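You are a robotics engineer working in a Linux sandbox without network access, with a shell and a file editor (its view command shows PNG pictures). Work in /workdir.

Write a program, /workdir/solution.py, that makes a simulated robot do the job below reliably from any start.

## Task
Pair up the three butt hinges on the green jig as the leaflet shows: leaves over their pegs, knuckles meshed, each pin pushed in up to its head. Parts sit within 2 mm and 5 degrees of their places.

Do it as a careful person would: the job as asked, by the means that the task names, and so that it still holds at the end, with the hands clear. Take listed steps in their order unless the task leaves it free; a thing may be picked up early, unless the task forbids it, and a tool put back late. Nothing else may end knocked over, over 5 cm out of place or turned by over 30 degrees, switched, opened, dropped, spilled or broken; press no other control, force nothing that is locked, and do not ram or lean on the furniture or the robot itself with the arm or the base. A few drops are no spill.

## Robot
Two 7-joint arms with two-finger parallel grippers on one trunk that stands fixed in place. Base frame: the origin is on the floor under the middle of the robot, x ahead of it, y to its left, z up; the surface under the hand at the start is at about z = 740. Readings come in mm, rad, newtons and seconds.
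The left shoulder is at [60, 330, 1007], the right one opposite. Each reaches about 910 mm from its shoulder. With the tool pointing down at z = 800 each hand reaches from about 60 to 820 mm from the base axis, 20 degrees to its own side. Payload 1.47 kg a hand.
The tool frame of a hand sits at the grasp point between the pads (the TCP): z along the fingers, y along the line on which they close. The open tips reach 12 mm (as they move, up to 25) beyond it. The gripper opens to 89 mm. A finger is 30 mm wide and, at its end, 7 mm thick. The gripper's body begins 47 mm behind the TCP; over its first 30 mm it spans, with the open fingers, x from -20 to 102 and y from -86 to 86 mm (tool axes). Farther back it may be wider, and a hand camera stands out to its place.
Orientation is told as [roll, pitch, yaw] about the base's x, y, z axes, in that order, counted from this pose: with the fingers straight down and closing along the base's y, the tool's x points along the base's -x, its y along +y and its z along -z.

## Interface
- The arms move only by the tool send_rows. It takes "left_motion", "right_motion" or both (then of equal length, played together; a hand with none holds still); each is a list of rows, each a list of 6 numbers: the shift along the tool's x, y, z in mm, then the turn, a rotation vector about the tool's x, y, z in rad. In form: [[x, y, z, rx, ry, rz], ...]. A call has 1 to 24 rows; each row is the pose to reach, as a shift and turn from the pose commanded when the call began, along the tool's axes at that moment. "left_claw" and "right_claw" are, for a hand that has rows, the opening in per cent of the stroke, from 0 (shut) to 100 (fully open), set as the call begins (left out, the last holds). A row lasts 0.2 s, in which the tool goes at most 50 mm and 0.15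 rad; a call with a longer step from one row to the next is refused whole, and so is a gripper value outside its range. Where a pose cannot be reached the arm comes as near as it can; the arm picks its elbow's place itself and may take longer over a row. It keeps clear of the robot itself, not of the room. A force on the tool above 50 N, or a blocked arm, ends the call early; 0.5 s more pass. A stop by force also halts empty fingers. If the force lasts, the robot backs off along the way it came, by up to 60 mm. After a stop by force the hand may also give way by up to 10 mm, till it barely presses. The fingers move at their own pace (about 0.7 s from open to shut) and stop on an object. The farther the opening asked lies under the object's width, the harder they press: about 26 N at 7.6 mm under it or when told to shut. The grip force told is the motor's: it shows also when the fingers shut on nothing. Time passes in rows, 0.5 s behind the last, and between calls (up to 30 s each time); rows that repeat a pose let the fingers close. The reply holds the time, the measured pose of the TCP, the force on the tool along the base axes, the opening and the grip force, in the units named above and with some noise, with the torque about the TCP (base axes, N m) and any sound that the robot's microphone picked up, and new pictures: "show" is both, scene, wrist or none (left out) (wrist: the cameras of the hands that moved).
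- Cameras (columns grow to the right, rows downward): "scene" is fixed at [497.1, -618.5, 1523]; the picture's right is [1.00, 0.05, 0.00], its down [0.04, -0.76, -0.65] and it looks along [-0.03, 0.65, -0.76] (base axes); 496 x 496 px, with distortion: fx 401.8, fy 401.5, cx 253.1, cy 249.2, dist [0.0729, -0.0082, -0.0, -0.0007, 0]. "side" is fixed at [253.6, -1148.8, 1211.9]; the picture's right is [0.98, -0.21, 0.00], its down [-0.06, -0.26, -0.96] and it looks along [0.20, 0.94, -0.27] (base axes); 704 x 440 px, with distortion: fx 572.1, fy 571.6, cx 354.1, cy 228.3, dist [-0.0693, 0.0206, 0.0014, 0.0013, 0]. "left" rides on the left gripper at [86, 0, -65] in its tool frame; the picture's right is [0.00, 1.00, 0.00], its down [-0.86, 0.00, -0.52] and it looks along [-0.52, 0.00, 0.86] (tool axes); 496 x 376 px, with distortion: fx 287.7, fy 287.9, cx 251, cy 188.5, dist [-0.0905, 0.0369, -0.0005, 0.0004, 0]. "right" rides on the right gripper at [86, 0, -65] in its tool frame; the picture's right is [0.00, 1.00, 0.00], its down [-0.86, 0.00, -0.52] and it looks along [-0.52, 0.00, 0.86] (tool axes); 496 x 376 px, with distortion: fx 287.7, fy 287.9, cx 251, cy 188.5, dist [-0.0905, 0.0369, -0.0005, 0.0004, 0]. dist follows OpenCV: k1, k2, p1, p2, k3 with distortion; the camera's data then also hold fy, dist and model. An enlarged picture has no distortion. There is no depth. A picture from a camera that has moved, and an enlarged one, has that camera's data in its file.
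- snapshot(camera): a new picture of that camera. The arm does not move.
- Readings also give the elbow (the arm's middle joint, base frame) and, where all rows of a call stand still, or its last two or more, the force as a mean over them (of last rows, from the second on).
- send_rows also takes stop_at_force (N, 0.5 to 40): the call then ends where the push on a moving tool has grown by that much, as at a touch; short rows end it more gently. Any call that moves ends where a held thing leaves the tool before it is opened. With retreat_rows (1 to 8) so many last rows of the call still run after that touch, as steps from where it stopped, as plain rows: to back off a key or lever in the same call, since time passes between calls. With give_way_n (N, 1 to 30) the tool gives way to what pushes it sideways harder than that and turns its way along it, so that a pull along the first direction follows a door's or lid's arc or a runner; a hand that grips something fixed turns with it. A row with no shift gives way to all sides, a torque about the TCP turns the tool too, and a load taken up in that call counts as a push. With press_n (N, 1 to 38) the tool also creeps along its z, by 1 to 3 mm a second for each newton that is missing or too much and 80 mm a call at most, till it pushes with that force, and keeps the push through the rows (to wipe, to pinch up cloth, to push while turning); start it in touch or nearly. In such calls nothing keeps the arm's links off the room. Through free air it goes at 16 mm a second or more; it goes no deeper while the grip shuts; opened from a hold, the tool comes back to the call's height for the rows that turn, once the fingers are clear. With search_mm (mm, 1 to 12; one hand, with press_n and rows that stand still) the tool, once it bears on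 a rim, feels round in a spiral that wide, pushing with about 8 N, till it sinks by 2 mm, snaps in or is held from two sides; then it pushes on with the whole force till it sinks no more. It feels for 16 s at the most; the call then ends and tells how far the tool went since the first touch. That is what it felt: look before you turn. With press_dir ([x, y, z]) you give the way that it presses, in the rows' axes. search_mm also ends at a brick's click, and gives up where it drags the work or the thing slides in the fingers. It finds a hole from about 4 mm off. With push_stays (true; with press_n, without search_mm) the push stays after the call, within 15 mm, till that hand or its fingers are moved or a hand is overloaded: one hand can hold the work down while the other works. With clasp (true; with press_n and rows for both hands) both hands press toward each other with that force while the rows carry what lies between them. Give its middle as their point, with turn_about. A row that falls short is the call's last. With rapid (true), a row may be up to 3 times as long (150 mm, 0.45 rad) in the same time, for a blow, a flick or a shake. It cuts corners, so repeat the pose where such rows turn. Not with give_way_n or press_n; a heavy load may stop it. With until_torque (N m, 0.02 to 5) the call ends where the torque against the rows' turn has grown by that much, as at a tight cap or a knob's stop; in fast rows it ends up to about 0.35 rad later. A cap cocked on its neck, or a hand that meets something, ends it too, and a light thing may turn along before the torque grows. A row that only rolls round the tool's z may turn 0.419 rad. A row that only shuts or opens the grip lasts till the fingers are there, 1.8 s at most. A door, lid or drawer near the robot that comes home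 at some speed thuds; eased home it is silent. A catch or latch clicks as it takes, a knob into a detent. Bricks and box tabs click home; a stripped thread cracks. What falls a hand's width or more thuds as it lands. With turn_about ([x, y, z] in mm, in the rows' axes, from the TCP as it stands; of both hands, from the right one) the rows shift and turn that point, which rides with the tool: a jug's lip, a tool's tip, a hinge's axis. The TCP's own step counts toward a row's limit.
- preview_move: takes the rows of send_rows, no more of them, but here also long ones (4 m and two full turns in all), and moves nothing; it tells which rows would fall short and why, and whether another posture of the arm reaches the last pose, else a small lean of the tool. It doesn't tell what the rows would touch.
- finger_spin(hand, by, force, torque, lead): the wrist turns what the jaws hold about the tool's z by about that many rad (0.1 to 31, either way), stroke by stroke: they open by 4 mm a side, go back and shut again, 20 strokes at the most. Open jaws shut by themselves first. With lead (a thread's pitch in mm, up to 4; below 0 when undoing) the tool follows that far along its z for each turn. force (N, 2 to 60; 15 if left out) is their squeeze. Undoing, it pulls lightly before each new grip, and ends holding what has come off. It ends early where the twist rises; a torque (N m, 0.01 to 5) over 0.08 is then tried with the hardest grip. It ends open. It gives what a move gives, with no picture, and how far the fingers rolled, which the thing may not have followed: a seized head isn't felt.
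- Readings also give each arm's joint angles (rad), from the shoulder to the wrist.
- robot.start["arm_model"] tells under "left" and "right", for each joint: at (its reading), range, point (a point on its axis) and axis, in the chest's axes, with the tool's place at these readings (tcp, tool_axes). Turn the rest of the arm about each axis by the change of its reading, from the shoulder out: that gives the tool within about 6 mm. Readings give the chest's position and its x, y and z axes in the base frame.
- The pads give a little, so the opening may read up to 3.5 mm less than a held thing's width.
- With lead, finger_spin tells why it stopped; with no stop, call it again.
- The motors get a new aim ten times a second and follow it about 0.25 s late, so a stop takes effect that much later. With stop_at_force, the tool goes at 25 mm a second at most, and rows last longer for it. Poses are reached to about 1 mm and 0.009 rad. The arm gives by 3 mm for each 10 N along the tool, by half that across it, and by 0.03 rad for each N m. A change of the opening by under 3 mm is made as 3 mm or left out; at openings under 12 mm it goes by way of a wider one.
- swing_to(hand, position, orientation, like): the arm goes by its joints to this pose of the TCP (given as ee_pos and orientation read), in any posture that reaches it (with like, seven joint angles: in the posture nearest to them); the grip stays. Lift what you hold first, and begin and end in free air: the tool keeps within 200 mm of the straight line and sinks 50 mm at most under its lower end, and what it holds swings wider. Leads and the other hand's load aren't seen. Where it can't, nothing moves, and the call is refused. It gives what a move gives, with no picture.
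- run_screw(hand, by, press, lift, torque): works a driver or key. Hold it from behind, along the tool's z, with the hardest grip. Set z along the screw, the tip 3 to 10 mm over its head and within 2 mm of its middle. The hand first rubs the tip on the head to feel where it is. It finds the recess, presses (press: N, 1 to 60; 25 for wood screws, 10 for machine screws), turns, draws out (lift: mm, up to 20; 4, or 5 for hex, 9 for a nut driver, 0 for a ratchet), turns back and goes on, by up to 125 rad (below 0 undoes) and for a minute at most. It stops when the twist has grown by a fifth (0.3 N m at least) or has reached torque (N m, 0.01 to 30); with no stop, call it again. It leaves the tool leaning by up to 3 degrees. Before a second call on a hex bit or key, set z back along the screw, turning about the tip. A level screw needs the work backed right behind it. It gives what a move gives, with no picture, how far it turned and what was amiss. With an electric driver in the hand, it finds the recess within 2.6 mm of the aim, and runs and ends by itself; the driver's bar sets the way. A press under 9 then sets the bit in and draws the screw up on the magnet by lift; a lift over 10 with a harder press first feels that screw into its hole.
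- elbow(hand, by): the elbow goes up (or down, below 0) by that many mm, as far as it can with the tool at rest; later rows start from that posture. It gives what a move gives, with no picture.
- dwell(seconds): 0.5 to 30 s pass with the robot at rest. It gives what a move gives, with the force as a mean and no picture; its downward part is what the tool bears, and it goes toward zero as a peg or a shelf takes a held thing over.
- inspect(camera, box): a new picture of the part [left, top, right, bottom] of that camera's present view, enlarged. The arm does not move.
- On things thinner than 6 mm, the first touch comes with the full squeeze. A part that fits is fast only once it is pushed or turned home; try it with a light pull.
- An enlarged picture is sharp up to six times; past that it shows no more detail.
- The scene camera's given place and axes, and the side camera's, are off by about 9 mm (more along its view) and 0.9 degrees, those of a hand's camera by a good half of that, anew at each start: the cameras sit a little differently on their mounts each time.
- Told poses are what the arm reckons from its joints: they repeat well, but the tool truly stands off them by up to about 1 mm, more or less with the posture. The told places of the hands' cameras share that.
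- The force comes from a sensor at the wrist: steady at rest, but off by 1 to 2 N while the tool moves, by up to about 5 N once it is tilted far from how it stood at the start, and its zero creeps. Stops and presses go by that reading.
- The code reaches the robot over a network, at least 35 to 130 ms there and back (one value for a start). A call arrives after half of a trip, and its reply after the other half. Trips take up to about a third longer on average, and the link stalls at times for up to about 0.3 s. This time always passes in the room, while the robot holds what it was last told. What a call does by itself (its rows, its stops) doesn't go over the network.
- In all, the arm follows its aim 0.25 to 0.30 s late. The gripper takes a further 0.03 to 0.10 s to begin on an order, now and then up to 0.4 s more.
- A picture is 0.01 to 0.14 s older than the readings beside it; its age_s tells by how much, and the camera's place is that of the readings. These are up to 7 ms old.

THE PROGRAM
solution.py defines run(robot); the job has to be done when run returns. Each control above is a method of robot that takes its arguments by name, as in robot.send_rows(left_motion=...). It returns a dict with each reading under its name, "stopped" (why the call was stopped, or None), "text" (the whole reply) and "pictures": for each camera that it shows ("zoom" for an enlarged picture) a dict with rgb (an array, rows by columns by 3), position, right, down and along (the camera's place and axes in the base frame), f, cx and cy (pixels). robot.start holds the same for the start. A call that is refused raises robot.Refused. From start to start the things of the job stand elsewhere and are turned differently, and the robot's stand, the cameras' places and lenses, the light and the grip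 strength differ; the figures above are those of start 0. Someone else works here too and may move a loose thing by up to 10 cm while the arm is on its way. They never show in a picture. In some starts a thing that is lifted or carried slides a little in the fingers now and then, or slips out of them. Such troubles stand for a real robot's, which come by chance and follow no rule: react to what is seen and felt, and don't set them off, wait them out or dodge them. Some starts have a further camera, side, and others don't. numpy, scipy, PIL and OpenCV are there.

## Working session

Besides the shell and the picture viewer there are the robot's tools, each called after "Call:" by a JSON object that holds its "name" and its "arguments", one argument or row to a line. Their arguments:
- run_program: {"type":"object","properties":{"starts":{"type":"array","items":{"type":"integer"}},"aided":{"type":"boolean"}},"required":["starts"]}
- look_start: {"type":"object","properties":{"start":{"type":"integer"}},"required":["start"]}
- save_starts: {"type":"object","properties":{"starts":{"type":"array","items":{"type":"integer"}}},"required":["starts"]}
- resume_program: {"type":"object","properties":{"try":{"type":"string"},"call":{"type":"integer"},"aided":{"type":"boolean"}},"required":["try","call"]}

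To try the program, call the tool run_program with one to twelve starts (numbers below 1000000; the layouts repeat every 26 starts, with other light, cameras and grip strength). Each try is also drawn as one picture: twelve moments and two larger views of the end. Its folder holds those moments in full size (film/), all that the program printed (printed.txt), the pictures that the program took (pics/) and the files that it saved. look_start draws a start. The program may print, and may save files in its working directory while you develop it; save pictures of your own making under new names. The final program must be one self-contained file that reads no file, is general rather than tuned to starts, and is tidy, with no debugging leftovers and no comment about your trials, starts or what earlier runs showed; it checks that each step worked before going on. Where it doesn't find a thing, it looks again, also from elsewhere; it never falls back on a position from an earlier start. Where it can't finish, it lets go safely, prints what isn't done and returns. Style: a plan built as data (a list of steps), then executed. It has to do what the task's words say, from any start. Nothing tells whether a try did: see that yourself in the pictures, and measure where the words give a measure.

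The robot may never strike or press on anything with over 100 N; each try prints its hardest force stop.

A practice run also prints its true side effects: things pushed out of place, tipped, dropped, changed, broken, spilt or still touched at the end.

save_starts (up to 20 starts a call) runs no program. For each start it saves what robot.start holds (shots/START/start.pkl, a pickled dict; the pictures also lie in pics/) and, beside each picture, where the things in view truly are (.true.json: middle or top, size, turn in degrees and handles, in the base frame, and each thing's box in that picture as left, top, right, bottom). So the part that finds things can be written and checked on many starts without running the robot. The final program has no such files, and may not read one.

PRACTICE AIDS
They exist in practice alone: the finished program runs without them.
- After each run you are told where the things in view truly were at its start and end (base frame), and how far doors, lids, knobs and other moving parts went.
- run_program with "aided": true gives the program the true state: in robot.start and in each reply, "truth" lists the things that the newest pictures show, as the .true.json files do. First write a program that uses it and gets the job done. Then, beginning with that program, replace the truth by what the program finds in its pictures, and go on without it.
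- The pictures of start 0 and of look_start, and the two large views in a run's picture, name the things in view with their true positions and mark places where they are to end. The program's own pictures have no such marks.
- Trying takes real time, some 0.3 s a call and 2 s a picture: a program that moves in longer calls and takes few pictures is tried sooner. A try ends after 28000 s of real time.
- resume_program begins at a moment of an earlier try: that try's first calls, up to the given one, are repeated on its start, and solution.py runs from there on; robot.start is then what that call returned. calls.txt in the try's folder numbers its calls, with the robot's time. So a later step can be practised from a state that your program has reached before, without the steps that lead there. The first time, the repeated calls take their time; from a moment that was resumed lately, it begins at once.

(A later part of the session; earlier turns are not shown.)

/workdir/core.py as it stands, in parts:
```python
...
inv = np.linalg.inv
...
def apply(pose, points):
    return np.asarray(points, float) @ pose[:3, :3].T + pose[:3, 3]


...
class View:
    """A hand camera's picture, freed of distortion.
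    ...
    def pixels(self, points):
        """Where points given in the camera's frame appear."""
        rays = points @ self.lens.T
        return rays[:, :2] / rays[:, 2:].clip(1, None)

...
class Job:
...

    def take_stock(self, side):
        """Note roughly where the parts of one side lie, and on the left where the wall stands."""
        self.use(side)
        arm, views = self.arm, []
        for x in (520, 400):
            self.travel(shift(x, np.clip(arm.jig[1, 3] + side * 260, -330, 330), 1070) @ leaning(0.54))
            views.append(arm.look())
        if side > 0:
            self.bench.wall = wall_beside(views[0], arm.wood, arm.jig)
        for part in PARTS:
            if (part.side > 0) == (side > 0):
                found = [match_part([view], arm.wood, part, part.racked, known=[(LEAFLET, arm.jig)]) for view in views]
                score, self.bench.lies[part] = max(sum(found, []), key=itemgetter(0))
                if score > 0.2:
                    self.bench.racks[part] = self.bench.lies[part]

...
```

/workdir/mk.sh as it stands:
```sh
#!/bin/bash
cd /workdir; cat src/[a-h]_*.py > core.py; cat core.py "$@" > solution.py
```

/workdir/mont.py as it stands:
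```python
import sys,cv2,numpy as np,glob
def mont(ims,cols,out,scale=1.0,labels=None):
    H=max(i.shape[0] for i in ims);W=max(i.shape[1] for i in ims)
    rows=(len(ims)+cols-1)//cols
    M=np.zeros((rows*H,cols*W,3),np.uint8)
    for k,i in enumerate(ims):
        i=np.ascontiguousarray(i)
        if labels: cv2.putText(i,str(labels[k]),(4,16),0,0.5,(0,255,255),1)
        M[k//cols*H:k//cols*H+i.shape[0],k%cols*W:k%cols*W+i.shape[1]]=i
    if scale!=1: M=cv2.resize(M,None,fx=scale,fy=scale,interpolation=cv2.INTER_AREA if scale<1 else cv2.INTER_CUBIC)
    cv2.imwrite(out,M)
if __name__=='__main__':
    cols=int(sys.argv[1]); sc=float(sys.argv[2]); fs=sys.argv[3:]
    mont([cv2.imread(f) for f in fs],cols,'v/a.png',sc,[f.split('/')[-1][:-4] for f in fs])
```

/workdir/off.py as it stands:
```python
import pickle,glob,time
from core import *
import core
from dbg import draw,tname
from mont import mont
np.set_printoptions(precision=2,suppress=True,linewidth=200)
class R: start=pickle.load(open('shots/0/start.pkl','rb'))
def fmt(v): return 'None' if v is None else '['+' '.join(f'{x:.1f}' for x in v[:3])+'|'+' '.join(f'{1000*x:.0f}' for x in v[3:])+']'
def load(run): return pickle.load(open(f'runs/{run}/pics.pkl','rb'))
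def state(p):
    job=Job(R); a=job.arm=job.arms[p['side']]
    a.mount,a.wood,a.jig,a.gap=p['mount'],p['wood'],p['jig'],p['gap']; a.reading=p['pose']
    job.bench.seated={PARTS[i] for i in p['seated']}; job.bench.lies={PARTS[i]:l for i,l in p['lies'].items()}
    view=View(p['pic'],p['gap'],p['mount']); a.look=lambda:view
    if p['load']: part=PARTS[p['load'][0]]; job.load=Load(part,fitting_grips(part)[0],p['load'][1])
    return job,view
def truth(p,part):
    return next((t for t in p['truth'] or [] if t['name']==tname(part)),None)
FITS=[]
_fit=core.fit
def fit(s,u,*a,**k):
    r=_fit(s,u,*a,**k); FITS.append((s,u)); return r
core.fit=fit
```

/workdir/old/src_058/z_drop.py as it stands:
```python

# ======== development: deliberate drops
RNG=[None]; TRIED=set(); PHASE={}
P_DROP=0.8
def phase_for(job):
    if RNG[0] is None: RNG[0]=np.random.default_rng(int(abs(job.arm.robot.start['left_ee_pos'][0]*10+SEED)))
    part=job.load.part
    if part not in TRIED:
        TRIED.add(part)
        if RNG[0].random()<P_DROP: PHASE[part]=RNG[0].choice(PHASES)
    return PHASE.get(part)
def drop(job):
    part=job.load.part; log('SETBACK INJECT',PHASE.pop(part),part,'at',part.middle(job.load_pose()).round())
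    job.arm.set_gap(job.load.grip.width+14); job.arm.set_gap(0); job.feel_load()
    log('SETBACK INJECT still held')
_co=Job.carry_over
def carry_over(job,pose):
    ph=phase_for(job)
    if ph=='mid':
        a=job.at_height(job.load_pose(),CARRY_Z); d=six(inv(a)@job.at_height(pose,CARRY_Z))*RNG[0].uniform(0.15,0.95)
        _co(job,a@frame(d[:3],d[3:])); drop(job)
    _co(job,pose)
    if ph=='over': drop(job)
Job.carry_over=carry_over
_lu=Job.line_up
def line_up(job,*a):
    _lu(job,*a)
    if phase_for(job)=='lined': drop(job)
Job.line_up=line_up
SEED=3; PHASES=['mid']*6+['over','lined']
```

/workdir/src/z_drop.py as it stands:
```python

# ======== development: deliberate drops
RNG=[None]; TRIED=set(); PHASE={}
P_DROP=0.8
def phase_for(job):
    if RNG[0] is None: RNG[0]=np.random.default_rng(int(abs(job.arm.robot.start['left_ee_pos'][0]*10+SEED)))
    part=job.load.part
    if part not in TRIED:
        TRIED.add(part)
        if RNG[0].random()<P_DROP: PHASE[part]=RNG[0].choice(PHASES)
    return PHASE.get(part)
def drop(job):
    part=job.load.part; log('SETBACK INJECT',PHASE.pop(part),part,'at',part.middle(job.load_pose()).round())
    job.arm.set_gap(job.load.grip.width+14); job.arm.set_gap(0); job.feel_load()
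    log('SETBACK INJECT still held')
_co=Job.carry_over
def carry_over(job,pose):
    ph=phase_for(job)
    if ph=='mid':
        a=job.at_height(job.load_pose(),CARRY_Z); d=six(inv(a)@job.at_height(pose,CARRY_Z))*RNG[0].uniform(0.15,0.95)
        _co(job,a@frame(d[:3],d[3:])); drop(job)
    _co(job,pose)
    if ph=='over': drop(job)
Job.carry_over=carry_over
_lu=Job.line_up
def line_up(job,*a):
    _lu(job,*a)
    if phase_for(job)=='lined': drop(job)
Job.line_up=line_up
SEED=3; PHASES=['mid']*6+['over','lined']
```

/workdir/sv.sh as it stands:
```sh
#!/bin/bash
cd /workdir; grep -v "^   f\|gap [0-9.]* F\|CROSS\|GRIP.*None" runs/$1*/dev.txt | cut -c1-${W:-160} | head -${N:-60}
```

Call:
{"name": "resume_program", "arguments": {
  "try": "058_start43",
  "call": 202,
  "aided": true
}}

```text
start 43: the program ran to its end; ended at 489 s after 98 calls; force stops 0; side effects: none; picture: runs/061_start43/film.png
truly, at the start (base frame, mm): steel three-knuckle leaf middle [664.0, 249.0, 768.0], turned 118.0 degrees; steel two-knuckle leaf middle [603.0, -224.0, 768.0], turned -87.0 degrees; steel button-head pin middle [730.0, -213.0, 765.0], turned -91.0 degrees; brass three-knuckle leaf middle [597.0, 376.0, 768.0], turned 118.0 degrees; brass two-knuckle leaf middle [606.0, -296.0, 768.0], turned -87.0 degrees; brass button-head pin middle [723.0, -263.0, 765.0], turned -91.0 degrees; black three-knuckle leaf middle [631.0, 312.0, 768.0], turned 118.0 degrees; black two-knuckle leaf middle [599.0, -152.0, 768.0], turned -87.0 degrees; black button-head pin middle [715.0, -313.0, 765.0], turned -91.0 degrees; parts board middle [603.0, -224.0, 751.0], turned -87.0 degrees; pin cradle middle [720.0, -262.0, 752.0], turned -91.0 degrees
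truly, at the end (base frame, mm): steel three-knuckle leaf middle [714.0, 104.0, 780.0], turned 90.0 degrees; steel two-knuckle leaf middle [714.0, 72.0, 780.0], turned -90.0 degrees; steel button-head pin middle [707.0, 88.0, 780.0], turned -90.0 degrees; brass three-knuckle leaf middle [708.0, 4.0, 780.0], turned 90.0 degrees; brass two-knuckle leaf middle [708.0, -25.0, 780.0], turned -90.0 degrees; brass button-head pin middle [723.0, -263.0, 765.0], turned -91.0 degrees; black three-knuckle leaf middle [631.0, 312.0, 768.0], turned 118.0 degrees; black two-knuckle leaf middle [599.0, -152.0, 768.0], turned -86.0 degrees; black button-head pin middle [715.0, -313.0, 765.0], turned -91.0 degrees; parts board middle [631.0, 312.0, 751.0], turned -62.0 degrees; parts board middle [603.0, -224.0, 751.0], turned -87.0 degrees; grooved roller middle [579.0, -550.0, 748.0], turned -90.0 degrees; grooved roller middle [564.0, -625.0, 748.0], turned -90.0 degrees
Could not lay the brass two-knuckle leaf over its pegs: it slipped out of the fingers.
All three hinges are paired up.
```

```bash
cd /workdir; W=220 N=100 ./sv.sh 061
```

```text
== resume call 0 t None
== lay the brass two-knuckle leaf over its pegs call 2 t None
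  RECOG c8 brass two-knuckle leaf q 0.85 v2 (669 -184 742 h35 p-3 r-44) truth-est [0.7 0.5 0.1] yaw 4 tilt 43
  RECOG c15 brass two-knuckle leaf q 0.79 v4 (669 -184 743 h35 p-4 r-43) truth-est [ 0.7  0.5 -0.3] yaw 4 tilt 43
  GRIP right any_grip yaw -2.59 lean 0.00 roll -0.69 width 3 spare 10 ease 1.00
   c21 grasp r [ 661.3 -226.6  778.7] err [-0.4 0.3 -0.1|-3 1 -2] F [-0.4, -1.3, -0.1] gap 12.9  
  PUTDOWN at (489 10 779 h-57 p-71 r-80) yaw 2.10 lean 1.15 roll -0.00
   REFUSED swing_to it found no way there; nothing moved
   REFUSED swing_to it found no way there; nothing moved
   c30 set_down r [503.2 -18.2 826.1] err [-0.4 0.3 1.3|1 1 -1] F [-0.8, -1.6, 0.3] gap 2.7 stopped in row 14 (right hand): the force on the tool changed by as much as was asked; the SHORT
  RECOG c39 brass two-knuckle leaf q 0.86 v2 (458 47 740 h-51 p0 r-0) truth-est [ 1.  -0.  -0.3] yaw -0 tilt 0
  RECOG c45 brass two-knuckle leaf q 0.95 v2 (458 47 740 h-51 p0 r-0) truth-est [ 1.   0.1 -0.2] yaw -0 tilt 0
  RECOG c51 brass two-knuckle leaf q 0.88 v4 (458 47 740 h-51 p0 r-1) truth-est [ 0.9  0.  -0.6] yaw -0 tilt 0
  GRIP right fitting_grip yaw -0.88 lean 0.45 roll 0.03 width 41 spare 10 ease 1.00
   c56 grasp r [438.2  48.1 769. ] err [-0.2 0.5 0.6|-2 1 0] F [0.1, 1.3, 0.3] gap 50.9  
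   SLIDE c60 carry_low brass two-knuckle leaf [-27.8  30.6 -61.7] tilt 0 -> 0 at [494.0, 50.0, 746.0] gap 0.0
   STOP c60 send_rows stopped in row 4 (right hand): the held thing left the tool; the commanded pose is now the measured one
   c60 carry_low r [509.7  27.5 830.7] err [-184.8 53.2 -0.3|-285 17 574] F [0.0, 0.9, 0.1] gap 0.0 stopped in row 4 (right hand): the held thing left the tool; the commanded pose is now the SHORT
SETBACK c61 lay the brass two-knuckle leaf over its pegs : Setback it slipped out of the fingers 
== lay the brass two-knuckle leaf over its pegs call 61 t 434.9
  RECOG c68 brass two-knuckle leaf q 0.92 v2 (504 60 740 h-46 p0 r-0) truth-est [0.4 0.3 0. ] yaw -0 tilt 0
  RECOG c74 brass two-knuckle leaf q 0.85 v4 (504 60 740 h-46 p-0 r1) truth-est [ 0.2  0.5 -0.3] yaw -0 tilt 0
  GRIP right fitting_grip yaw -0.80 lean 0.45 roll 0.05 width 41 spare 10 ease 1.00
   c80 grasp r [483.9  57.4 769. ] err [-0.1 -0.3 0.4|-1 3 2] F [-0.1, 1.1, 0.1] gap 50.9  
   JIG c85 [-0.2  0.2  0.4] sup 0.81 tries 1 
  HELD c85 [-0.1 -0.2 -1.1|-8 0 5] sups 87 58 52 truth-est [ 0.8  0.2 -0. ] yaw -0 tilt 0 
   JIG c87 [-0.2 -0.  -0.1] sup 0.82 tries 1 
  HELD c87 [0.0 0.0 0.0|-1 -5 0] sups 83 57 52 truth-est [ 0.5  0.4 -0.3] yaw -0 tilt 0 
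   c88 lower_leaf r [695.1 -26.4 808. ] err [0.2 -0.2 0.5|0 4 -3] F [-0.6, 0.8, -0.9] gap 41.0  
   JIG c94 [0.1 0.2 0. ] sup 0.76 tries 1 
  SEAT c94 brass three-knuckle leaf [0.1 -0.1 -0.9|-5 -8 4] truth-est [ 0.4 -0.5 -0.7] yaw 0 tilt 0
   JIG c94 [-0.  -0.1 -0. ] sup 0.80 tries 1 
  SEAT c94 brass two-knuckle leaf [-0.2 -0.3 -1.0|3 -7 6] truth-est [ 0.4 -0.4 -0.7] yaw 0 tilt 0
END calls 96 t 488.6 cpu 38
FINAL 0.6 0.7 0.7 0.9 0.9 254.4 413.4 107.8 206.5
```

```bash
cd /workdir && sed -i 's/^SEED=3; PHASES=.*/SEED=11; PHASES=["mid"]*8+["over","lined"]/' src/z_drop.py && ./mk.sh src/z_dev.py src/z_drop.py && python3 -m py_compile solution.py
```

```text
(no output)
```

Call:
{"name": "run_program", "arguments": {
  "starts": [13,15,17,19,21,23],
  "aided": true
}}

```text
start 13: the program ran to its end; ended at 815 s after 452 calls; force stops 0; side effects: none; picture: runs/062_start13/film.png
truly, at the start (base frame, mm): steel three-knuckle leaf middle [544.0, 240.0, 768.0], turned 115.0 degrees; steel two-knuckle leaf middle [415.0, -191.0, 768.0], turned -127.0 degrees; steel button-head pin middle [625.0, -200.0, 765.0], turned -71.0 degrees; brass three-knuckle leaf middle [484.0, 371.0, 768.0], turned 115.0 degrees; brass two-knuckle leaf middle [372.0, -248.0, 768.0], turned -127.0 degrees; brass button-head pin middle [635.0, -249.0, 765.0], turned -71.0 degrees; black three-knuckle leaf middle [514.0, 305.0, 768.0], turned 115.0 degrees; black two-knuckle leaf middle [458.0, -133.0, 768.0], turned -127.0 degrees; black button-head pin middle [646.0, -298.0, 765.0], turned -71.0 degrees; parts board middle [415.0, -191.0, 751.0], turned -127.0 degrees; pin cradle middle [633.0, -249.0, 752.0], turned -71.0 degrees; parts board middle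 [514.0, 305.0, 751.0], turned -65.0 degrees; grooved roller middle [529.0, -500.0, 748.0], turned -90.0 degrees
truly, at the end (base frame, mm): steel three-knuckle leaf middle [664.0, 154.0, 780.0], turned 90.0 degrees; steel two-knuckle leaf middle [664.0, 122.0, 780.0], turned -90.0 degrees; steel button-head pin middle [658.0, 138.0, 780.0], turned -90.0 degrees; brass three-knuckle leaf middle [658.0, 54.0, 780.0], turned 90.0 degrees; brass two-knuckle leaf middle [658.0, 26.0, 780.0], turned -90.0 degrees; brass button-head pin middle [615.0, -171.0, 745.0], turned -76.0 degrees; black three-knuckle leaf middle [514.0, 305.0, 768.0], turned 115.0 degrees; black two-knuckle leaf middle [458.0, -133.0, 768.0], turned -127.0 degrees; black button-head pin middle [646.0, -299.0, 765.0], turned -71.0 degrees; parts board middle [415.0, -191.0, 751.0], turned -127.0 degrees; parts board middle [514.0, 305.0, 751.0], turned -65.0 degrees; grooved roller middle [529.0, -500.0, 748.0], turned -90.0 degrees; pin cradle middle [634.0, -250.0, 752.0], turned -71.0 degrees; grooved roller middle [514.0, -575.0, 748.0], turned -90.0 degrees; grooved roller middle [599.0, -545.0, 748.0], turned -90.0 degrees
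Could not lay the steel three-knuckle leaf over its pegs: it slipped out of the fingers.
Could not lay the steel two-knuckle leaf over its pegs: it slipped out of the fingers.
Could not push the steel pin in up to its head: it slipped out of the fingers.
Could not lay the brass three-knuckle leaf over its pegs: it slipped out of the fingers.
Could not lay the brass two-knuckle leaf over its pegs: it slipped out of the fingers.
Could not push the brass pin in up to its head: it slipped out of the fingers.
Could not push the brass pin in up to its head: there is no room to grip it.
Could not push the brass pin in up to its head: there is no room to grip it.
Could not push the brass pin in up to its head: there is no room to grip it.
Could not push the brass pin in up to its head: there is no room to grip it.
Could not push the brass pin in up to its head: there is no room to grip it.
Could not push the brass pin in up to its head: there is no room to grip it.
Could not push the brass pin in up to its head: there is no room to grip it.
Not done: push the brass pin in up to its head; lay the black three-knuckle leaf over its pegs; lay the black two-knuckle leaf over its pegs; push the black pin in up to its head; inspect the steel hinge; inspect the brass hinge

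start 15: the program ran to its end; ended at 1093 s after 682 calls; force stops 0; side effects: none; picture: runs/062_start15/film.png
truly, at the start (base frame, mm): steel three-knuckle leaf middle [619.0, 339.0, 768.0], turned 119.0 degrees; steel two-knuckle leaf middle [540.0, -198.0, 768.0], turned -111.0 degrees; steel button-head pin middle [698.0, -121.0, 765.0], turned -91.0 degrees; brass three-knuckle leaf middle [548.0, 465.0, 768.0], turned 119.0 degrees; brass two-knuckle leaf middle [514.0, -265.0, 768.0], turned -111.0 degrees; brass button-head pin middle [691.0, -171.0, 765.0], turned -91.0 degrees; black three-knuckle leaf middle [583.0, 402.0, 768.0], turned 119.0 degrees; black two-knuckle leaf middle [566.0, -131.0, 768.0], turned -111.0 degrees; black button-head pin middle [684.0, -220.0, 765.0], turned -91.0 degrees; parts board middle [540.0, -198.0, 751.0], turned -111.0 degrees; parts board middle [583.0, 402.0, 751.0], turned -61.0 degrees; pin cradle middle [689.0, -170.0, 752.0], turned -91.0 degrees; grooved roller middle [579.0, -450.0, 748.0], turned -90.0 degrees
truly, at the end (base frame, mm): steel three-knuckle leaf middle [714.0, 204.0, 780.0], turned 90.0 degrees; steel two-knuckle leaf middle [714.0, 172.0, 780.0], turned -90.0 degrees; steel button-head pin middle [707.0, 188.0, 780.0], turned -90.0 degrees; brass three-knuckle leaf middle [708.0, 105.0, 780.0], turned 90.0 degrees; brass two-knuckle leaf middle [708.0, 75.0, 780.0], turned -90.0 degrees; brass button-head pin middle [701.0, 90.0, 780.0], turned -90.0 degrees; black three-knuckle leaf middle [702.0, 5.0, 780.0], turned 90.0 degrees; black two-knuckle leaf middle [702.0, -21.0, 780.0], turned -90.0 degrees; black button-head pin middle [695.0, -8.0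, 780.0], turned -90.0 degrees; parts board middle [540.0, -198.0, 751.0], turned -111.0 degrees; parts board middle [583.0, 402.0, 751.0], turned -61.0 degrees; grooved roller middle [579.0, -450.0, 748.0], turned -90.0 degrees; pin cradle middle [689.0, -171.0, 752.0], turned -91.0 degrees; grooved roller middle [564.0, -525.0, 748.0], turned -90.0 degrees
Could not lay the steel three-knuckle leaf over its pegs: it slipped out of the fingers.
Could not lay the steel two-knuckle leaf over its pegs: it slipped out of the fingers.
Could not lay the steel two-knuckle leaf over its pegs: it slipped out of the fingers.
Could not push the steel pin in up to its head: it slipped out of the fingers.
Could not lay the brass three-knuckle leaf over its pegs: it slipped out of the fingers.
Could not lay the brass three-knuckle leaf over its pegs: it slipped out of the fingers.
Could not lay the brass two-knuckle leaf over its pegs: it slipped out of the fingers.
Could not push the brass pin in up to its head: it slipped out of the fingers.
Could not lay the black two-knuckle leaf over its pegs: it slipped out of the fingers.
Could not push the black pin in up to its head: it slipped out of the fingers.
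Could not push the black pin in up to its head: the fingers missed it.
Could not push the black pin in up to its head: the fingers missed it.
All three hinges are paired up.

start 17: the program ran to its end; ended at 1190 s after 699 calls; force stops 0; side effects: none; picture: runs/062_start17/film.png
truly, at the start (base frame, mm): steel three-knuckle leaf middle [664.0, 249.0, 768.0], turned 118.0 degrees; steel two-knuckle leaf middle [603.0, -224.0, 768.0], turned -87.0 degrees; steel button-head pin middle [730.0, -213.0, 765.0], turned -91.0 degrees; brass three-knuckle leaf middle [597.0, 376.0, 768.0], turned 118.0 degrees; brass two-knuckle leaf middle [606.0, -296.0, 768.0], turned -87.0 degrees; brass button-head pin middle [723.0, -263.0, 765.0], turned -91.0 degrees; black three-knuckle leaf middle [631.0, 312.0, 768.0], turned 118.0 degrees; black two-knuckle leaf middle [599.0, -152.0, 768.0], turned -87.0 degrees; black button-head pin middle [715.0, -313.0, 765.0], turned -91.0 degrees; grooved roller middle [564.0, -625.0, 748.0], turned -90.0 degrees; grooved roller middle [569.0, -700.0, 748.0], turned -90.0 degrees; grooved roller middle [579.0, -550.0, 748.0], turned -90.0 degrees; brass wire guide middle [559.0, -785.0, 756.0], turned -90.0 degrees
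truly, at the end (base frame, mm): steel three-knuckle leaf middle [714.0, 104.0, 780.0], turned 90.0 degrees; steel two-knuckle leaf middle [714.0, 72.0, 780.0], turned -90.0 degrees; steel button-head pin middle [708.0, 88.0, 780.0], turned -90.0 degrees; brass three-knuckle leaf middle [708.0, 4.0, 780.0], turned 90.0 degrees; brass two-knuckle leaf middle [708.0, -25.0, 780.0], turned -90.0 degrees; brass button-head pin middle [701.0, -10.0, 780.0], turned -90.0 degrees; black three-knuckle leaf middle [702.0, -95.0, 780.0], turned 90.0 degrees; black two-knuckle leaf middle [702.0, -121.0, 780.0], turned -90.0 degrees; black button-head pin middle [610.0, -113.0, 745.0], turned -94.0 degrees; parts board middle [631.0, 312.0, 751.0], turned -62.0 degrees; parts board middle [603.0, -224.0, 751.0], turned -87.0 degrees; grooved roller middle [579.0, -550.0, 748.0], turned -90.0 degrees; grooved roller middle [564.0, -625.0, 748.0], turned -90.0 degrees
Could not lay the steel three-knuckle leaf over its pegs: it slipped out of the fingers.
Could not lay the steel two-knuckle leaf over its pegs: it slipped out of the fingers.
Could not push the steel pin in up to its head: it slipped out of the fingers.
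Could not lay the brass three-knuckle leaf over its pegs: it slipped out of the fingers.
Could not lay the brass two-knuckle leaf over its pegs: it slipped out of the fingers.
Could not push the brass pin in up to its head: it slipped out of the fingers.
Could not lay the black three-knuckle leaf over its pegs: it slipped out of the fingers.
Could not lay the black two-knuckle leaf over its pegs: it slipped out of the fingers.
Could not push the black pin in up to its head: it slipped out of the fingers.
Could not push the black pin in up to its head: there is no room to grip it.
Could not push the black pin in up to its head: there is no room to grip it.
Could not push the black pin in up to its head: the fingers met something.
Could not push the black pin in up to its head: there is no room to grip it.
Could not push the black pin in up to its head: there is no room to grip it.
Could not push the black pin in up to its head: there is no room to grip it.
Could not push the black pin in up to its head: the fingers met something.
Not done: push the black pin in up to its head; inspect the steel hinge; inspect the brass hinge

start 19: the program ran to its end; ended at 1144 s after 687 calls; force stops 0; side effects: none; picture: runs/062_start19/film.png
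truly, at the start (base frame, mm): steel three-knuckle leaf middle [585.0, 250.0, 768.0], turned 51.0 degrees; steel two-knuckle leaf middle [592.0, -207.0, 768.0], turned -77.0 degrees; steel button-head pin middle [740.0, -197.0, 765.0], turned -75.0 degrees; brass three-knuckle leaf middle [675.0, 362.0, 768.0], turned 51.0 degrees; brass two-knuckle leaf middle [609.0, -277.0, 768.0], turned -77.0 degrees; brass button-head pin middle [747.0, -247.0, 765.0], turned -75.0 degrees; black three-knuckle leaf middle [630.0, 306.0, 768.0], turned 51.0 degrees; black two-knuckle leaf middle [575.0, -137.0, 768.0], turned -77.0 degrees; black button-head pin middle [754.0, -297.0, 765.0], turned -75.0 degrees; parts board middle [592.0, -207.0, 751.0], turned -77.0 degrees; parts board middle [630.0, 306.0, 751.0], turned -129.0 degrees; pin cradle middle [745.0, -247.0, 752.0], turned -75.0 degrees
truly, at the end (base frame, mm): steel three-knuckle leaf middle [764.0, 154.0, 780.0], turned 90.0 degrees; steel two-knuckle leaf middle [764.0, 122.0, 780.0], turned -90.0 degrees; steel button-head pin middle [757.0, 138.0, 780.0], turned -90.0 degrees; brass three-knuckle leaf middle [758.0, 54.0, 780.0], turned 90.0 degrees; brass two-knuckle leaf middle [758.0, 25.0, 780.0], turned -90.0 degrees; brass button-head pin middle [752.0, 40.0, 780.0], turned -90.0 degrees; black three-knuckle leaf middle [752.0, -45.0, 780.0], turned 90.0 degrees; black two-knuckle leaf middle [752.0, -71.0, 780.0], turned -90.0 degrees; black button-head pin middle [745.0, -58.0, 780.0], turned 90.0 degrees; parts board middle [592.0, -207.0, 751.0], turned -77.0 degrees; parts board middle [630.0, 306.0, 751.0], turned -129.0 degrees; grooved roller middle [629.0, -500.0, 748.0], turned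 -90.0 degrees
Could not lay the steel three-knuckle leaf over its pegs: it slipped out of the fingers.
Could not lay the steel two-knuckle leaf over its pegs: it slipped out of the fingers.
Could not lay the brass three-knuckle leaf over its pegs: it slipped out of the fingers.
Could not lay the brass three-knuckle leaf over its pegs: it slipped out of the fingers.
Could not lay the brass three-knuckle leaf over its pegs: it slipped out of the fingers.
Could not lay the brass two-knuckle leaf over its pegs: it slipped out of the fingers.
Could not lay the brass two-knuckle leaf over its pegs: it slipped out of the fingers.
Could not lay the black three-knuckle leaf over its pegs: it slipped out of the fingers.
Could not lay the black two-knuckle leaf over its pegs: it slipped out of the fingers.
Could not push the black pin in up to its head: it slipped out of the fingers.
All three hinges are paired up.

start 21: the program ran to its end; ended at 830 s after 519 calls; force stops 0; side effects: none; picture: runs/062_start21/film.png
truly, at the start (base frame, mm): steel three-knuckle leaf middle [435.0, 177.0, 768.0], turned 51.0 degrees; steel two-knuckle leaf middle [497.0, -168.0, 768.0], turned -60.0 degrees; steel button-head pin middle [690.0, -184.0, 765.0], turned -110.0 degrees; brass three-knuckle leaf middle [525.0, 290.0, 768.0], turned 51.0 degrees; brass two-knuckle leaf middle [533.0, -230.0, 768.0], turned -60.0 degrees; brass button-head pin middle [667.0, -229.0, 765.0], turned -110.0 degrees; black three-knuckle leaf middle [480.0, 234.0, 768.0], turned 51.0 degrees; black two-knuckle leaf middle [461.0, -106.0, 768.0], turned -60.0 degrees; black button-head pin middle [644.0, -274.0, 765.0], turned -110.0 degrees; pin cradle middle [666.0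, -228.0, 752.0], turned -110.0 degrees; parts board middle [497.0, -168.0, 751.0], turned -60.0 degrees; grooved roller middle [579.0, -500.0, 748.0], turned -90.0 degrees; parts board middle [480.0, 234.0, 751.0], turned -129.0 degrees; grooved roller middle [649.0, -545.0, 748.0], turned -90.0 degrees; grooved roller middle [564.0, -575.0, 748.0], turned -90.0 degrees; black slide block middle [739.0, -555.0, 754.0], turned -90.0 degrees
truly, at the end (base frame, mm): steel three-knuckle leaf middle [714.0, 154.0, 780.0], turned 90.0 degrees; steel two-knuckle leaf middle [714.0, 122.0, 780.0], turned -90.0 degrees; steel button-head pin middle [707.0, 138.0, 780.0], turned -90.0 degrees; brass three-knuckle leaf middle [708.0, 55.0, 780.0], turned 90.0 degrees; brass two-knuckle leaf middle [708.0, 26.0, 780.0], turned -90.0 degrees; brass button-head pin middle [702.0, 40.0, 780.0], turned -90.0 degrees; black three-knuckle leaf middle [702.0, -45.0, 780.0], turned 91.0 degrees; black two-knuckle leaf middle [702.0, -71.0, 780.0], turned -90.0 degrees; black button-head pin middle [696.0, -58.0, 780.0], turned -90.0 degrees; parts board middle [497.0, -168.0, 751.0], turned -60.0 degrees; parts board middle [480.0, 234.0, 751.0], turned -129.0 degrees; grooved roller middle [579.0, -500.0, 748.0], turned -90.0 degrees; pin cradle middle [665.0, -228.0, 752.0], turned -110.0 degrees; grooved roller middle [564.0, -575.0, 748.0], turned -90.0 degrees
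Could not lay the steel two-knuckle leaf over its pegs: it slipped out of the fingers.
Could not push the steel pin in up to its head: it slipped out of the fingers.
Could not lay the brass three-knuckle leaf over its pegs: it slipped out of the fingers.
Could not lay the brass two-knuckle leaf over its pegs: it slipped out of the fingers.
Could not push the brass pin in up to its head: it slipped out of the fingers.
Could not lay the black three-knuckle leaf over its pegs: it slipped out of the fingers.
Could not push the black pin in up to its head: it slipped out of the fingers.
All three hinges are paired up.

start 23: the program ran to its end; ended at 2277 s after 1173 calls; force stops 0; side effects: none; picture: runs/062_start23/film.png
truly, at the start (base frame, mm): steel three-knuckle leaf middle [591.0, 254.0, 768.0], turned 108.0 degrees; steel two-knuckle leaf middle [505.0, -111.0, 768.0], turned -72.0 degrees; steel button-head pin middle [691.0, -219.0, 765.0], turned -67.0 degrees; brass three-knuckle leaf middle [548.0, 391.0, 768.0], turned 108.0 degrees; brass two-knuckle leaf middle [527.0, -180.0, 768.0], turned -72.0 degrees; brass button-head pin middle [705.0, -267.0, 765.0], turned -67.0 degrees; black three-knuckle leaf middle [569.0, 323.0, 768.0], turned 108.0 degrees; black two-knuckle leaf middle [483.0, -43.0, 768.0], turned -72.0 degrees; black button-head pin middle [719.0, -316.0, 765.0], turned -67.0 degrees; parts board middle [569.0, 323.0, 751.0], turned -72.0 degrees; parts board middle [505.0, -111.0, 751.0], turned -72.0 degrees; pin cradle middle [703.0, -267.0, 752.0], turned -67.0 degrees
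truly, at the end (base frame, mm): steel three-knuckle leaf middle [664.0, 154.0, 780.0], turned 90.0 degrees; steel two-knuckle leaf middle [664.0, 122.0, 780.0], turned -90.0 degrees; steel button-head pin middle [657.0, 138.0, 780.0], turned -90.0 degrees; brass three-knuckle leaf middle [658.0, 55.0, 780.0], turned 90.0 degrees; brass two-knuckle leaf middle [658.0, 25.0, 780.0], turned -90.0 degrees; brass button-head pin middle [651.0, 40.0, 780.0], turned -90.0 degrees; black three-knuckle leaf middle [254.0, 26.0, 746.0], turned -68.0 degrees; black two-knuckle leaf middle [483.0, -43.0, 768.0], turned -72.0 degrees; black button-head pin middle [719.0, -316.0, 765.0], turned -67.0 degrees; parts board middle [569.0, 323.0, 751.0], turned -72.0 degrees; parts board middle [505.0, -111.0, 751.0], turned -72.0 degrees; grooved roller middle [529.0, -500.0, 748.0], turned -90.0 degrees; grooved roller middle [514.0, -575.0, 748.0], turned -90.0 degrees; pin cradle middle [703.0, -267.0, 752.0], turned -67.0 degrees; grooved roller middle [599.0, -545.0, 748.0], turned -90.0 degrees
Could not lay the steel three-knuckle leaf over its pegs: it slipped out of the fingers.
Could not lay the steel three-knuckle leaf over its pegs: it slipped out of the fingers.
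Could not lay the steel two-knuckle leaf over its pegs: it slipped out of the fingers.
Could not lay the brass three-knuckle leaf over its pegs: it slipped out of the fingers.
Could not lay the brass two-knuckle leaf over its pegs: it slipped out of the fingers.
Could not push the brass pin in up to its head: it slipped out of the fingers.
Could not lay the black three-knuckle leaf over its pegs: it slipped out of the fingers.
Could not lay the black three-knuckle leaf over its pegs: it slipped out of the fingers.
Could not lay the black three-knuckle leaf over its pegs: it is not to be seen.
Could not lay the black three-knuckle leaf over its pegs: it is not to be seen.
Could not lay the black three-knuckle leaf over its pegs: it is not to be seen.
Could not lay the black three-knuckle leaf over its pegs: it is not to be seen.
Could not lay the black three-knuckle leaf over its pegs: it is not to be seen.
Could not lay the black three-knuckle leaf over its pegs: it is not to be seen.
Not done: lay the black three-knuckle leaf over its pegs; lay the black two-knuckle leaf over its pegs; push the black pin in up to its head; inspect the steel hinge; inspect the brass hinge
```

```bash
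cd /workdir; python3 - <<'E'
import cv2,numpy as np,pickle
ims=[]
for s in (13,17):
    P=pickle.load(open(f'runs/062_start{s}/pics.pkl','rb'))
    Q=[p for p in P if p['who'] in('examine','confirm')][-4:]
    ims.append(np.hstack([Q[i]['pic']['rgb'][...,::-1] for i in (0,2,3)]))
cv2.imwrite('v/s62.png',np.vstack(ims))
E
for s in 13 17; do grep -v "^   f\|gap [0-9.]* F\|CROSS\|JIG" runs/062_start$s/dev.txt | cut -c1-200 | tail -$((s==13?16:50)) | head -$((s==13?16:50)) | grep -v "GRIP.*None"; echo; done; grep -n "black three" runs/062_start23/dev.txt | cut -c1-220 | grep -v RECOG | head -30
```

```text
SETBACK c439 push the brass pin in up to its head : Setback there is no room to grip it 
== push the brass pin in up to its head call 439 t 769.2
  RECOG c445 brass pin q 1.03 v2 (578 -180 748 h14 p-2 r-0) truth-est [ 0.9  0.1 -1.6] yaw -0 tilt 11
  RECOG c451 brass pin q 0.97 v4 (578 -180 748 h14 p-2 r-0) truth-est [ 1.   0.2 -1.2] yaw -0 tilt 11
SETBACK c451 push the brass pin in up to its head : Setback there is no room to grip it 
END calls 452 t 814.7 cpu 190
FINAL 0.2 0.3 1.0 0.5 0.7 216.8 376.6 204.0 241.4

== push the black pin in up to its head call 624 t 1002.5
  RECOG c630 black pin q 0.65 v2 (579 -113 755 h1 p-10 r0) truth-est [ 0.3 -0.3 -5. ] yaw -5 tilt 49
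  RECOG c637 black pin q 0.66 v4 (579 -114 752 h1 p-8 r0) truth-est [ 0.6  0.3 -2.9] yaw -5 tilt 49
  GRIP right fitting_grip yaw 0.02 lean 0.62 roll -0.00 width 13 spare 10 ease 1.00
   c642 grasp r [ 563.9 -114.5  791.2] err [-0.9 0.2 17.4|-2 4 7] F [-0.9, -0.3, 0.0] gap 22.4 stopped in row 4 (right hand): the force on the tool changed by as much as was asked; the  SHORT
SETBACK c642 push the black pin in up to its head : Setback the fingers met something 
== push the black pin in up to its head call 642 t 1045.2
  RECOG c649 black pin q 0.73 v2 (578 -112 746 h-1 p-3 r0) truth-est [ 0.7 -1.   0.6] yaw -3 tilt 49
  RECOG c656 black pin q 0.76 v4 (578 -112 747 h-0 p-3 r0) truth-est [ 0.8 -0.9 -0.2] yaw -4 tilt 49
SETBACK c656 push the black pin in up to its head : Setback there is no room to grip it 
== push the black pin in up to its head call 656 t 1065.4
  RECOG c662 black pin q 0.74 v2 (578 -112 747 h-0 p-3 r-0) truth-est [ 0.9 -0.8 -0.4] yaw -4 tilt 49
  RECOG c668 black pin q 0.78 v4 (578 -112 747 h-1 p-3 r-0) truth-est [ 0.9 -1.  -0.1] yaw -3 tilt 49
SETBACK c668 push the black pin in up to its head : Setback there is no room to grip it 
== push the black pin in up to its head call 668 t 1099.8
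  RECOG c674 black pin q 0.78 v2 (578 -112 746 h-1 p-3 r-0) truth-est [ 0.9 -0.9  0.6] yaw -3 tilt 49
  RECOG c680 black pin q 0.78 v4 (578 -112 747 h-1 p-3 r0) truth-est [ 0.9 -1.   0.1] yaw -3 tilt 49
SETBACK c680 push the black pin in up to its head : Setback there is no room to grip it 
== push the black pin in up to its head call 680 t 1139.0
  RECOG c686 black pin q 0.71 v2 (579 -113 755 h1 p-10 r0) truth-est [ 0.3 -0.2 -4.4] yaw -5 tilt 49
  RECOG c692 black pin q 0.67 v4 (579 -114 752 h2 p-7 r-0) truth-est [ 0.4  0.4 -3.1] yaw -6 tilt 49
  GRIP right fitting_grip yaw 0.03 lean 0.62 roll -0.00 width 13 spare 10 ease 1.00
   c697 grasp r [ 564.7 -114.7  791.2] err [-0.3 0.1 18.1|-1 5 0] F [-0.6, -0.6, 0.3] gap 23.2 stopped in row 4 (right hand): the force on the tool changed by as much as was asked; the  SHORT
SETBACK c697 push the black pin in up to its head : Setback the fingers met something 
END calls 699 t 1189.8 cpu 247
FINAL 0.8 0.7 1.7 0.9 0.9 0.6 0.5 0.4 91.7

22:  STOCK black three-knuckle leaf True truth-est [ 0.7 -0.5  0. ] yaw -2 tilt 0
381:== lay the black three-knuckle leaf over its pegs call 380 t 583.3
389:SETBACK INJECT mid black three-knuckle leaf at [625.  73. 809.]
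390:   SLIDE c398 lower_leaf black three-knuckle leaf [ -8.9  16.6 -57.2] tilt 1 -> 164 at [618.0, 88.0, 752.0] gap 52.5
394:SETBACK c400 lay the black three-knuckle leaf over its pegs : Setback it slipped out of the fingers 
395:== lay the black three-knuckle leaf over its pegs call 400 t 612.4
455:   SLIDE c465 carry black three-knuckle leaf [-188.5   -5.4 -123. ] tilt 164 -> 72 at [252.0, 56.0, 761.0] gap 0.0
459:   TRUTH c466 black three-knuckle leaf [252.0, 56.0, 761.0] -73.0 -> [254.0, 26.0, 746.0] -68.0 tilt 0
461:SETBACK c466 lay the black three-knuckle leaf over its pegs : Setback it slipped out of the fingers 
462:== lay the black three-knuckle leaf over its pegs call 466 t 768.1
494:SETBACK c581 lay the black three-knuckle leaf over its pegs : Setback it is not to be seen 
495:== lay the black three-knuckle leaf over its pegs call 581 t 1023.4
530:SETBACK c697 lay the black three-knuckle leaf over its pegs : Setback it is not to be seen 
531:== lay the black three-knuckle leaf over its pegs call 697 t 1271.6
570:SETBACK c819 lay the black three-knuckle leaf over its pegs : Setback it is not to be seen 
571:== lay the black three-knuckle leaf over its pegs call 819 t 1522.5
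600:SETBACK c923 lay the black three-knuckle leaf over its pegs : Setback it is not to be seen 
601:== lay the black three-knuckle leaf over its pegs call 923 t 1748.8
643:SETBACK c1056 lay the black three-knuckle leaf over its pegs : Setback it is not to be seen 
644:== lay the black three-knuckle leaf over its pegs call 1056 t 2028.2
671:SETBACK c1172 lay the black three-knuckle leaf over its pegs : Setback it is not to be seen 
```

View /workdir/v/s62.png

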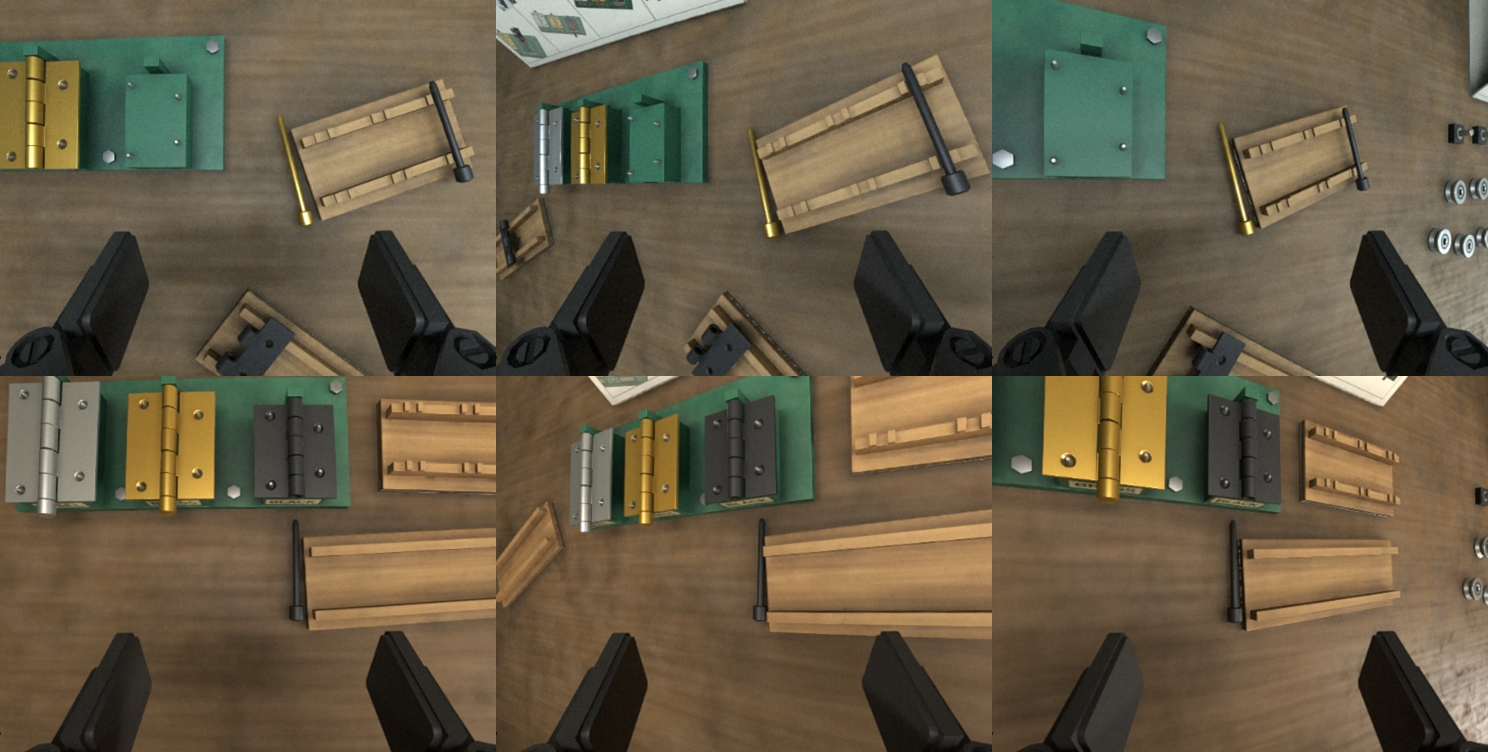

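```bash
cd /workdir && sed -n 395,475p runs/062_start23/dev.txt | grep -v "^   f\|gap [0-9.]* F\|JIG\|GRIP.*None" | cut -c1-200; python3 - <<'E'
import cv2,numpy as np,pickle
J=pickle.load(open('runs/062_start23/joints.pkl','rb'))[0]
for j in J:
    if 452<=j[0]<=467: print(j[0],j[1],j[2],j[7],j[8])
P=pickle.load(open(f'runs/062_start23/pics.pkl','rb'))
Q=[p for p in P if 466<p['call']<520]
print([(p['call'],p['who']) for p in Q])
ims=[q['pic']['rgb'][...,::-1] for q in Q[:6]]
cv2.imwrite('v/s62.png',np.vstack([np.hstack(ims[:3]),np.hstack(ims[3:6])]))
E
```

```text
== lay the black three-knuckle leaf over its pegs call 400 t 612.4
  RECOG c407 black three-knuckle leaf q 0.41 v2 (620 107 775 h-179 p2 r-5) truth-est [ -2.5  -5.4 -27.8] yaw -1 tilt 164
  RECOG c414 black three-knuckle leaf q 0.38 v4 (620 107 773 h-179 p1 r0) truth-est [ -2.5  -5.8 -26.8] yaw -1 tilt 164
  RECOG c424 black three-knuckle leaf q 0.57 v2 (617 101 749 h-178 p0 r4) truth-est [ 0.3 -0.1 -3.9] yaw -2 tilt 164
  RECOG c430 black three-knuckle leaf q 0.72 v4 (617 99 761 h1 p-0 r-164) truth-est [ 0.5 -0.1  0.3] yaw 179 tilt 164
  GRIP left any_grip yaw -3.13 lean 0.00 roll -0.13 width 38 spare 10 ease 1.00
   c436 grasp l [576.3  84.1 771.4] err [0.2 -0.1 0.0|0 1 -3] F [0.2, -0.3, 0.6] gap 48.9  
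  PUTDOWN at (440 72 752 h0 p-0 r-171) yaw -3.14 lean -0.00 roll -0.00
   c439 CROSS l dip 0 z 827 [ 0.04 -0.16  0.95 -2.55]
   c442 set_down l [398.9  59.  764.1] err [0.3 -0.5 0.2|3 -3 -4] F [0.2, -0.5, -0.4] gap 38.5  
  RECOG c451 black three-knuckle leaf q 0.82 v2 (440 72 751 h-0 p0 r-163) truth-est [0.3 0.1 0.7] yaw -180 tilt 164
  RECOG c457 black three-knuckle leaf q 0.80 v4 (440 72 751 h-0 p0 r-164) truth-est [0.3 0.  0.6] yaw -180 tilt 164
  GRIP left righting_grip yaw 1.57 lean -0.60 roll -0.00 width 15 spare 10 ease 1.00
   c462 grasp l [409.9  75.5 773.2] err [0.6 0.4 0.5|-3 0 0] F [0.1, -0.4, 0.4] gap 24.7  
  PUTDOWN at (431 54 769 h-57 p-0 r-64) yaw 0.57 lean 1.15 roll -0.00
   SLIDE c465 carry black three-knuckle leaf [-188.5   -5.4 -123. ] tilt 164 -> 72 at [252.0, 56.0, 761.0] gap 0.0
   STOP c465 send_rows stopped in row 9 (left hand): the held thing left the tool; the commanded pose is now the measured one
   SOUND ['heard: thud']
   c465 carry_high l [409.2  75.4 914.5] err [-0.7 0.3 0.1|-5 -0 1] F [-0.2, -0.1, 0.5] gap 0.0 stopped in row 9 (left hand): the held thing left the tool; the commanded pose is now the  SHORT
   TRUTH c466 black three-knuckle leaf [252.0, 56.0, 761.0] -73.0 -> [254.0, 26.0, 746.0] -68.0 tilt 0
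SETBACK c466 lay the black three-knuckle leaf over its pegs : Setback it slipped out of the fingers 
== lay the black three-knuckle leaf over its pegs call 466 t 768.1
  RECOG c472 black three-knuckle leaf q 0.61 v2 (493 -26 761 h-162 p-0 r-0) truth-est [-242.8   63.9  -20.6] yaw 4 tilt 0
  RECOG c478 black three-knuckle leaf q 0.57 v2 (492 -25 767 h17 p-1 r175) truth-est [-242.3   64.2  -15.7] yaw -175 tilt 0
  RECOG c484 black three-knuckle leaf q 0.00 v4 False 
  RECOG c494 black three-knuckle leaf q 0.53 v2 (277 50 739 h-158 p-0 r-0) truth-est [-28.  -11.7   0.9] yaw 0 tilt 0
  RECOG c500 black three-knuckle leaf q 0.47 v4 (277 50 740 h-158 p1 r-5) truth-est [-28.3 -11.8   1.6] yaw -0 tilt 0
  RECOG c506 black three-knuckle leaf q 0.61 v2 (464 -35 762 h-162 p0 r0) truth-est [-213.6   73.3  -21.8] yaw 4 tilt 0
  RECOG c512 black three-knuckle leaf q 0.00 v4 False 
  RECOG c522 black three-knuckle leaf q 0.60 v2 (463 -35 761 h-162 p-0 r-0) truth-est [-213.5   73.1  -21.1] yaw 4 tilt 0
  RECOG c528 black three-knuckle leaf q 0.00 v4 False 
452 swing_to travel [416.9, -3.8, 883.7] [399.9, -300.3, 1059.5]
453 send_rows travel [416.8, -3.7, 883.5] [399.9, -300.2, 1059.5]
455 swing_to travel [416.5, 125.7, 882.4] [399.9, -300.0, 1059.5]
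456 send_rows travel [417.6, 125.7, 882.3] [399.9, -300.0, 1059.5]
458 swing_to travel [409.2, 76.7, 879.7] [399.9, -300.0, 1059.5]
459 send_rows travel [409.1, 76.8, 879.3] [399.9, -300.0, 1059.5]
460 send_rows grasp [408.1, 76.7, 795.0] [399.9, -300.0, 1059.5]
462 send_rows grasp [410.2, 75.7, 774.0] [399.9, -300.0, 1059.5]
463 send_rows grasp [410.2, 75.7, 774.0] [399.9, -300.0, 1059.5]
464 send_rows carry [410.2, 75.3, 783.5] [399.9, -300.0, 1059.5]
465 send_rows carry [409.5, 75.6, 915.3] [399.9, -300.0, 1059.5]
466 send_rows feel_load [409.5, 75.6, 915.2] [399.9, -300.0, 1059.5]
467 swing_to travel [417.9, 94.6, 900.2] [399.9, -300.1, 1059.5]
[(469, 'examine'), (472, 'examine'), (475, 'examine'), (478, 'examine'), (481, 'confirm'), (484, 'confirm'), (488, 'guesses'), (491, 'examine'), (494, 'examine'), (497, 'confirm'), (500, 'confirm'), (503, 'examine'), (506, 'examine'), (509, 'confirm'), (512, 'confirm'), (516, 'guesses'), (519, 'examine')]
```

View /workdir/v/s62.png

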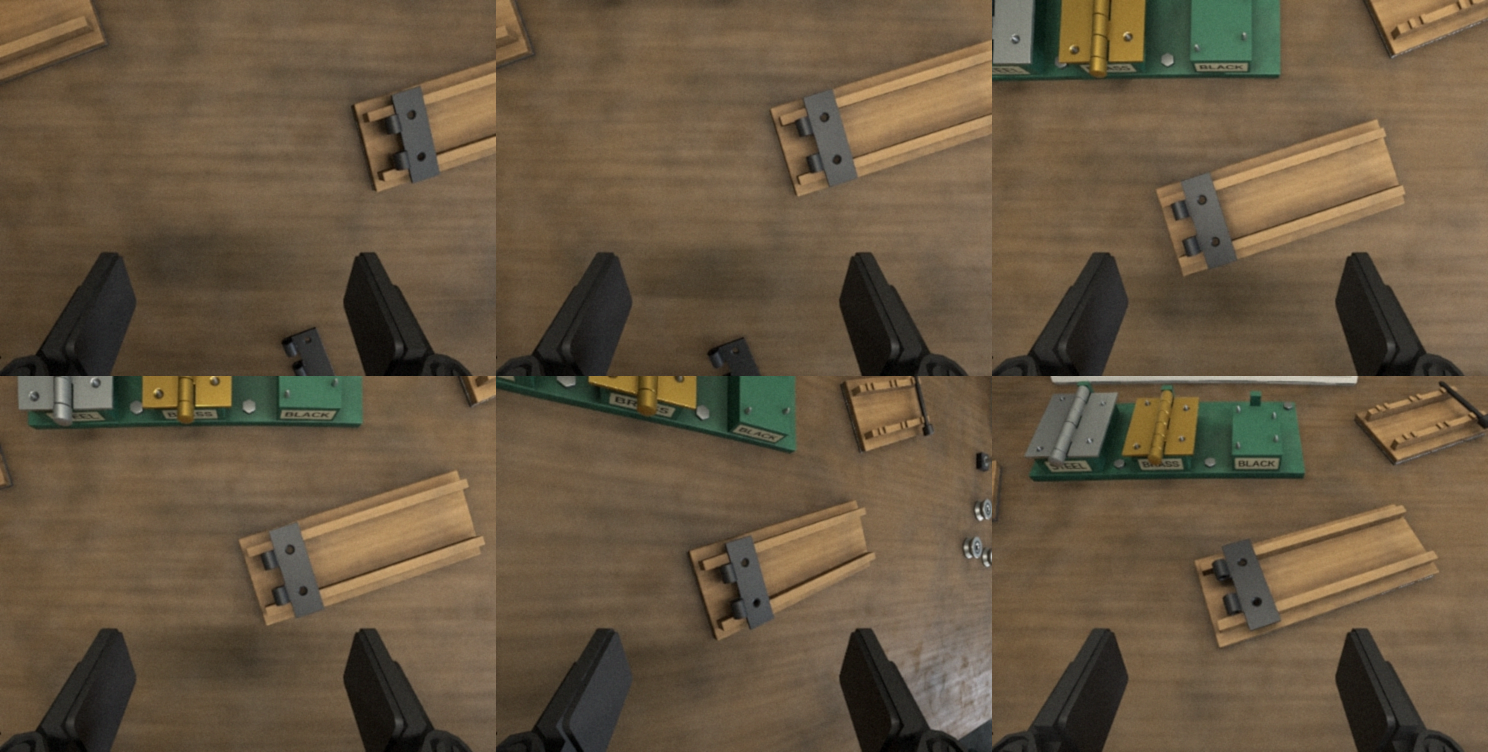

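```bash
cd /workdir && cat > t57.py <<'E'
from off import *
ims=[]
for r in ('062_start13','062_start17','062_start19'):
    P=load(r); p=[q for q in P if q['who']=='take_stock'][1]
    v=View(p['pic'],p['gap'],p['mount']); im=p['pic']['rgb'][...,::-1].copy(); X=p['jig'][0,3]
    for d in (350,400,450,500):
        pts=v.pixels(apply(inv(v.camera),[(X-d,y,740) for y in np.linspace(p['pose'][1,3]-60,p['pose'][1,3]+60,5)]))
        for q in pts: cv2.circle(im,tuple(int(x) for x in q),2,(0,0,255),-1)
        cv2.putText(im,str(d),tuple(int(x) for x in pts[0]+(6,3)),0,.4,(0,255,255))
    ims.append(im); print(r,X)
cv2.imwrite('v/s62.png',np.hstack(ims))
E
python3 t57.py
```

```text
062_start13 613.5757324336583
062_start17 663.4180270184735
062_start19 714.612801905853
```

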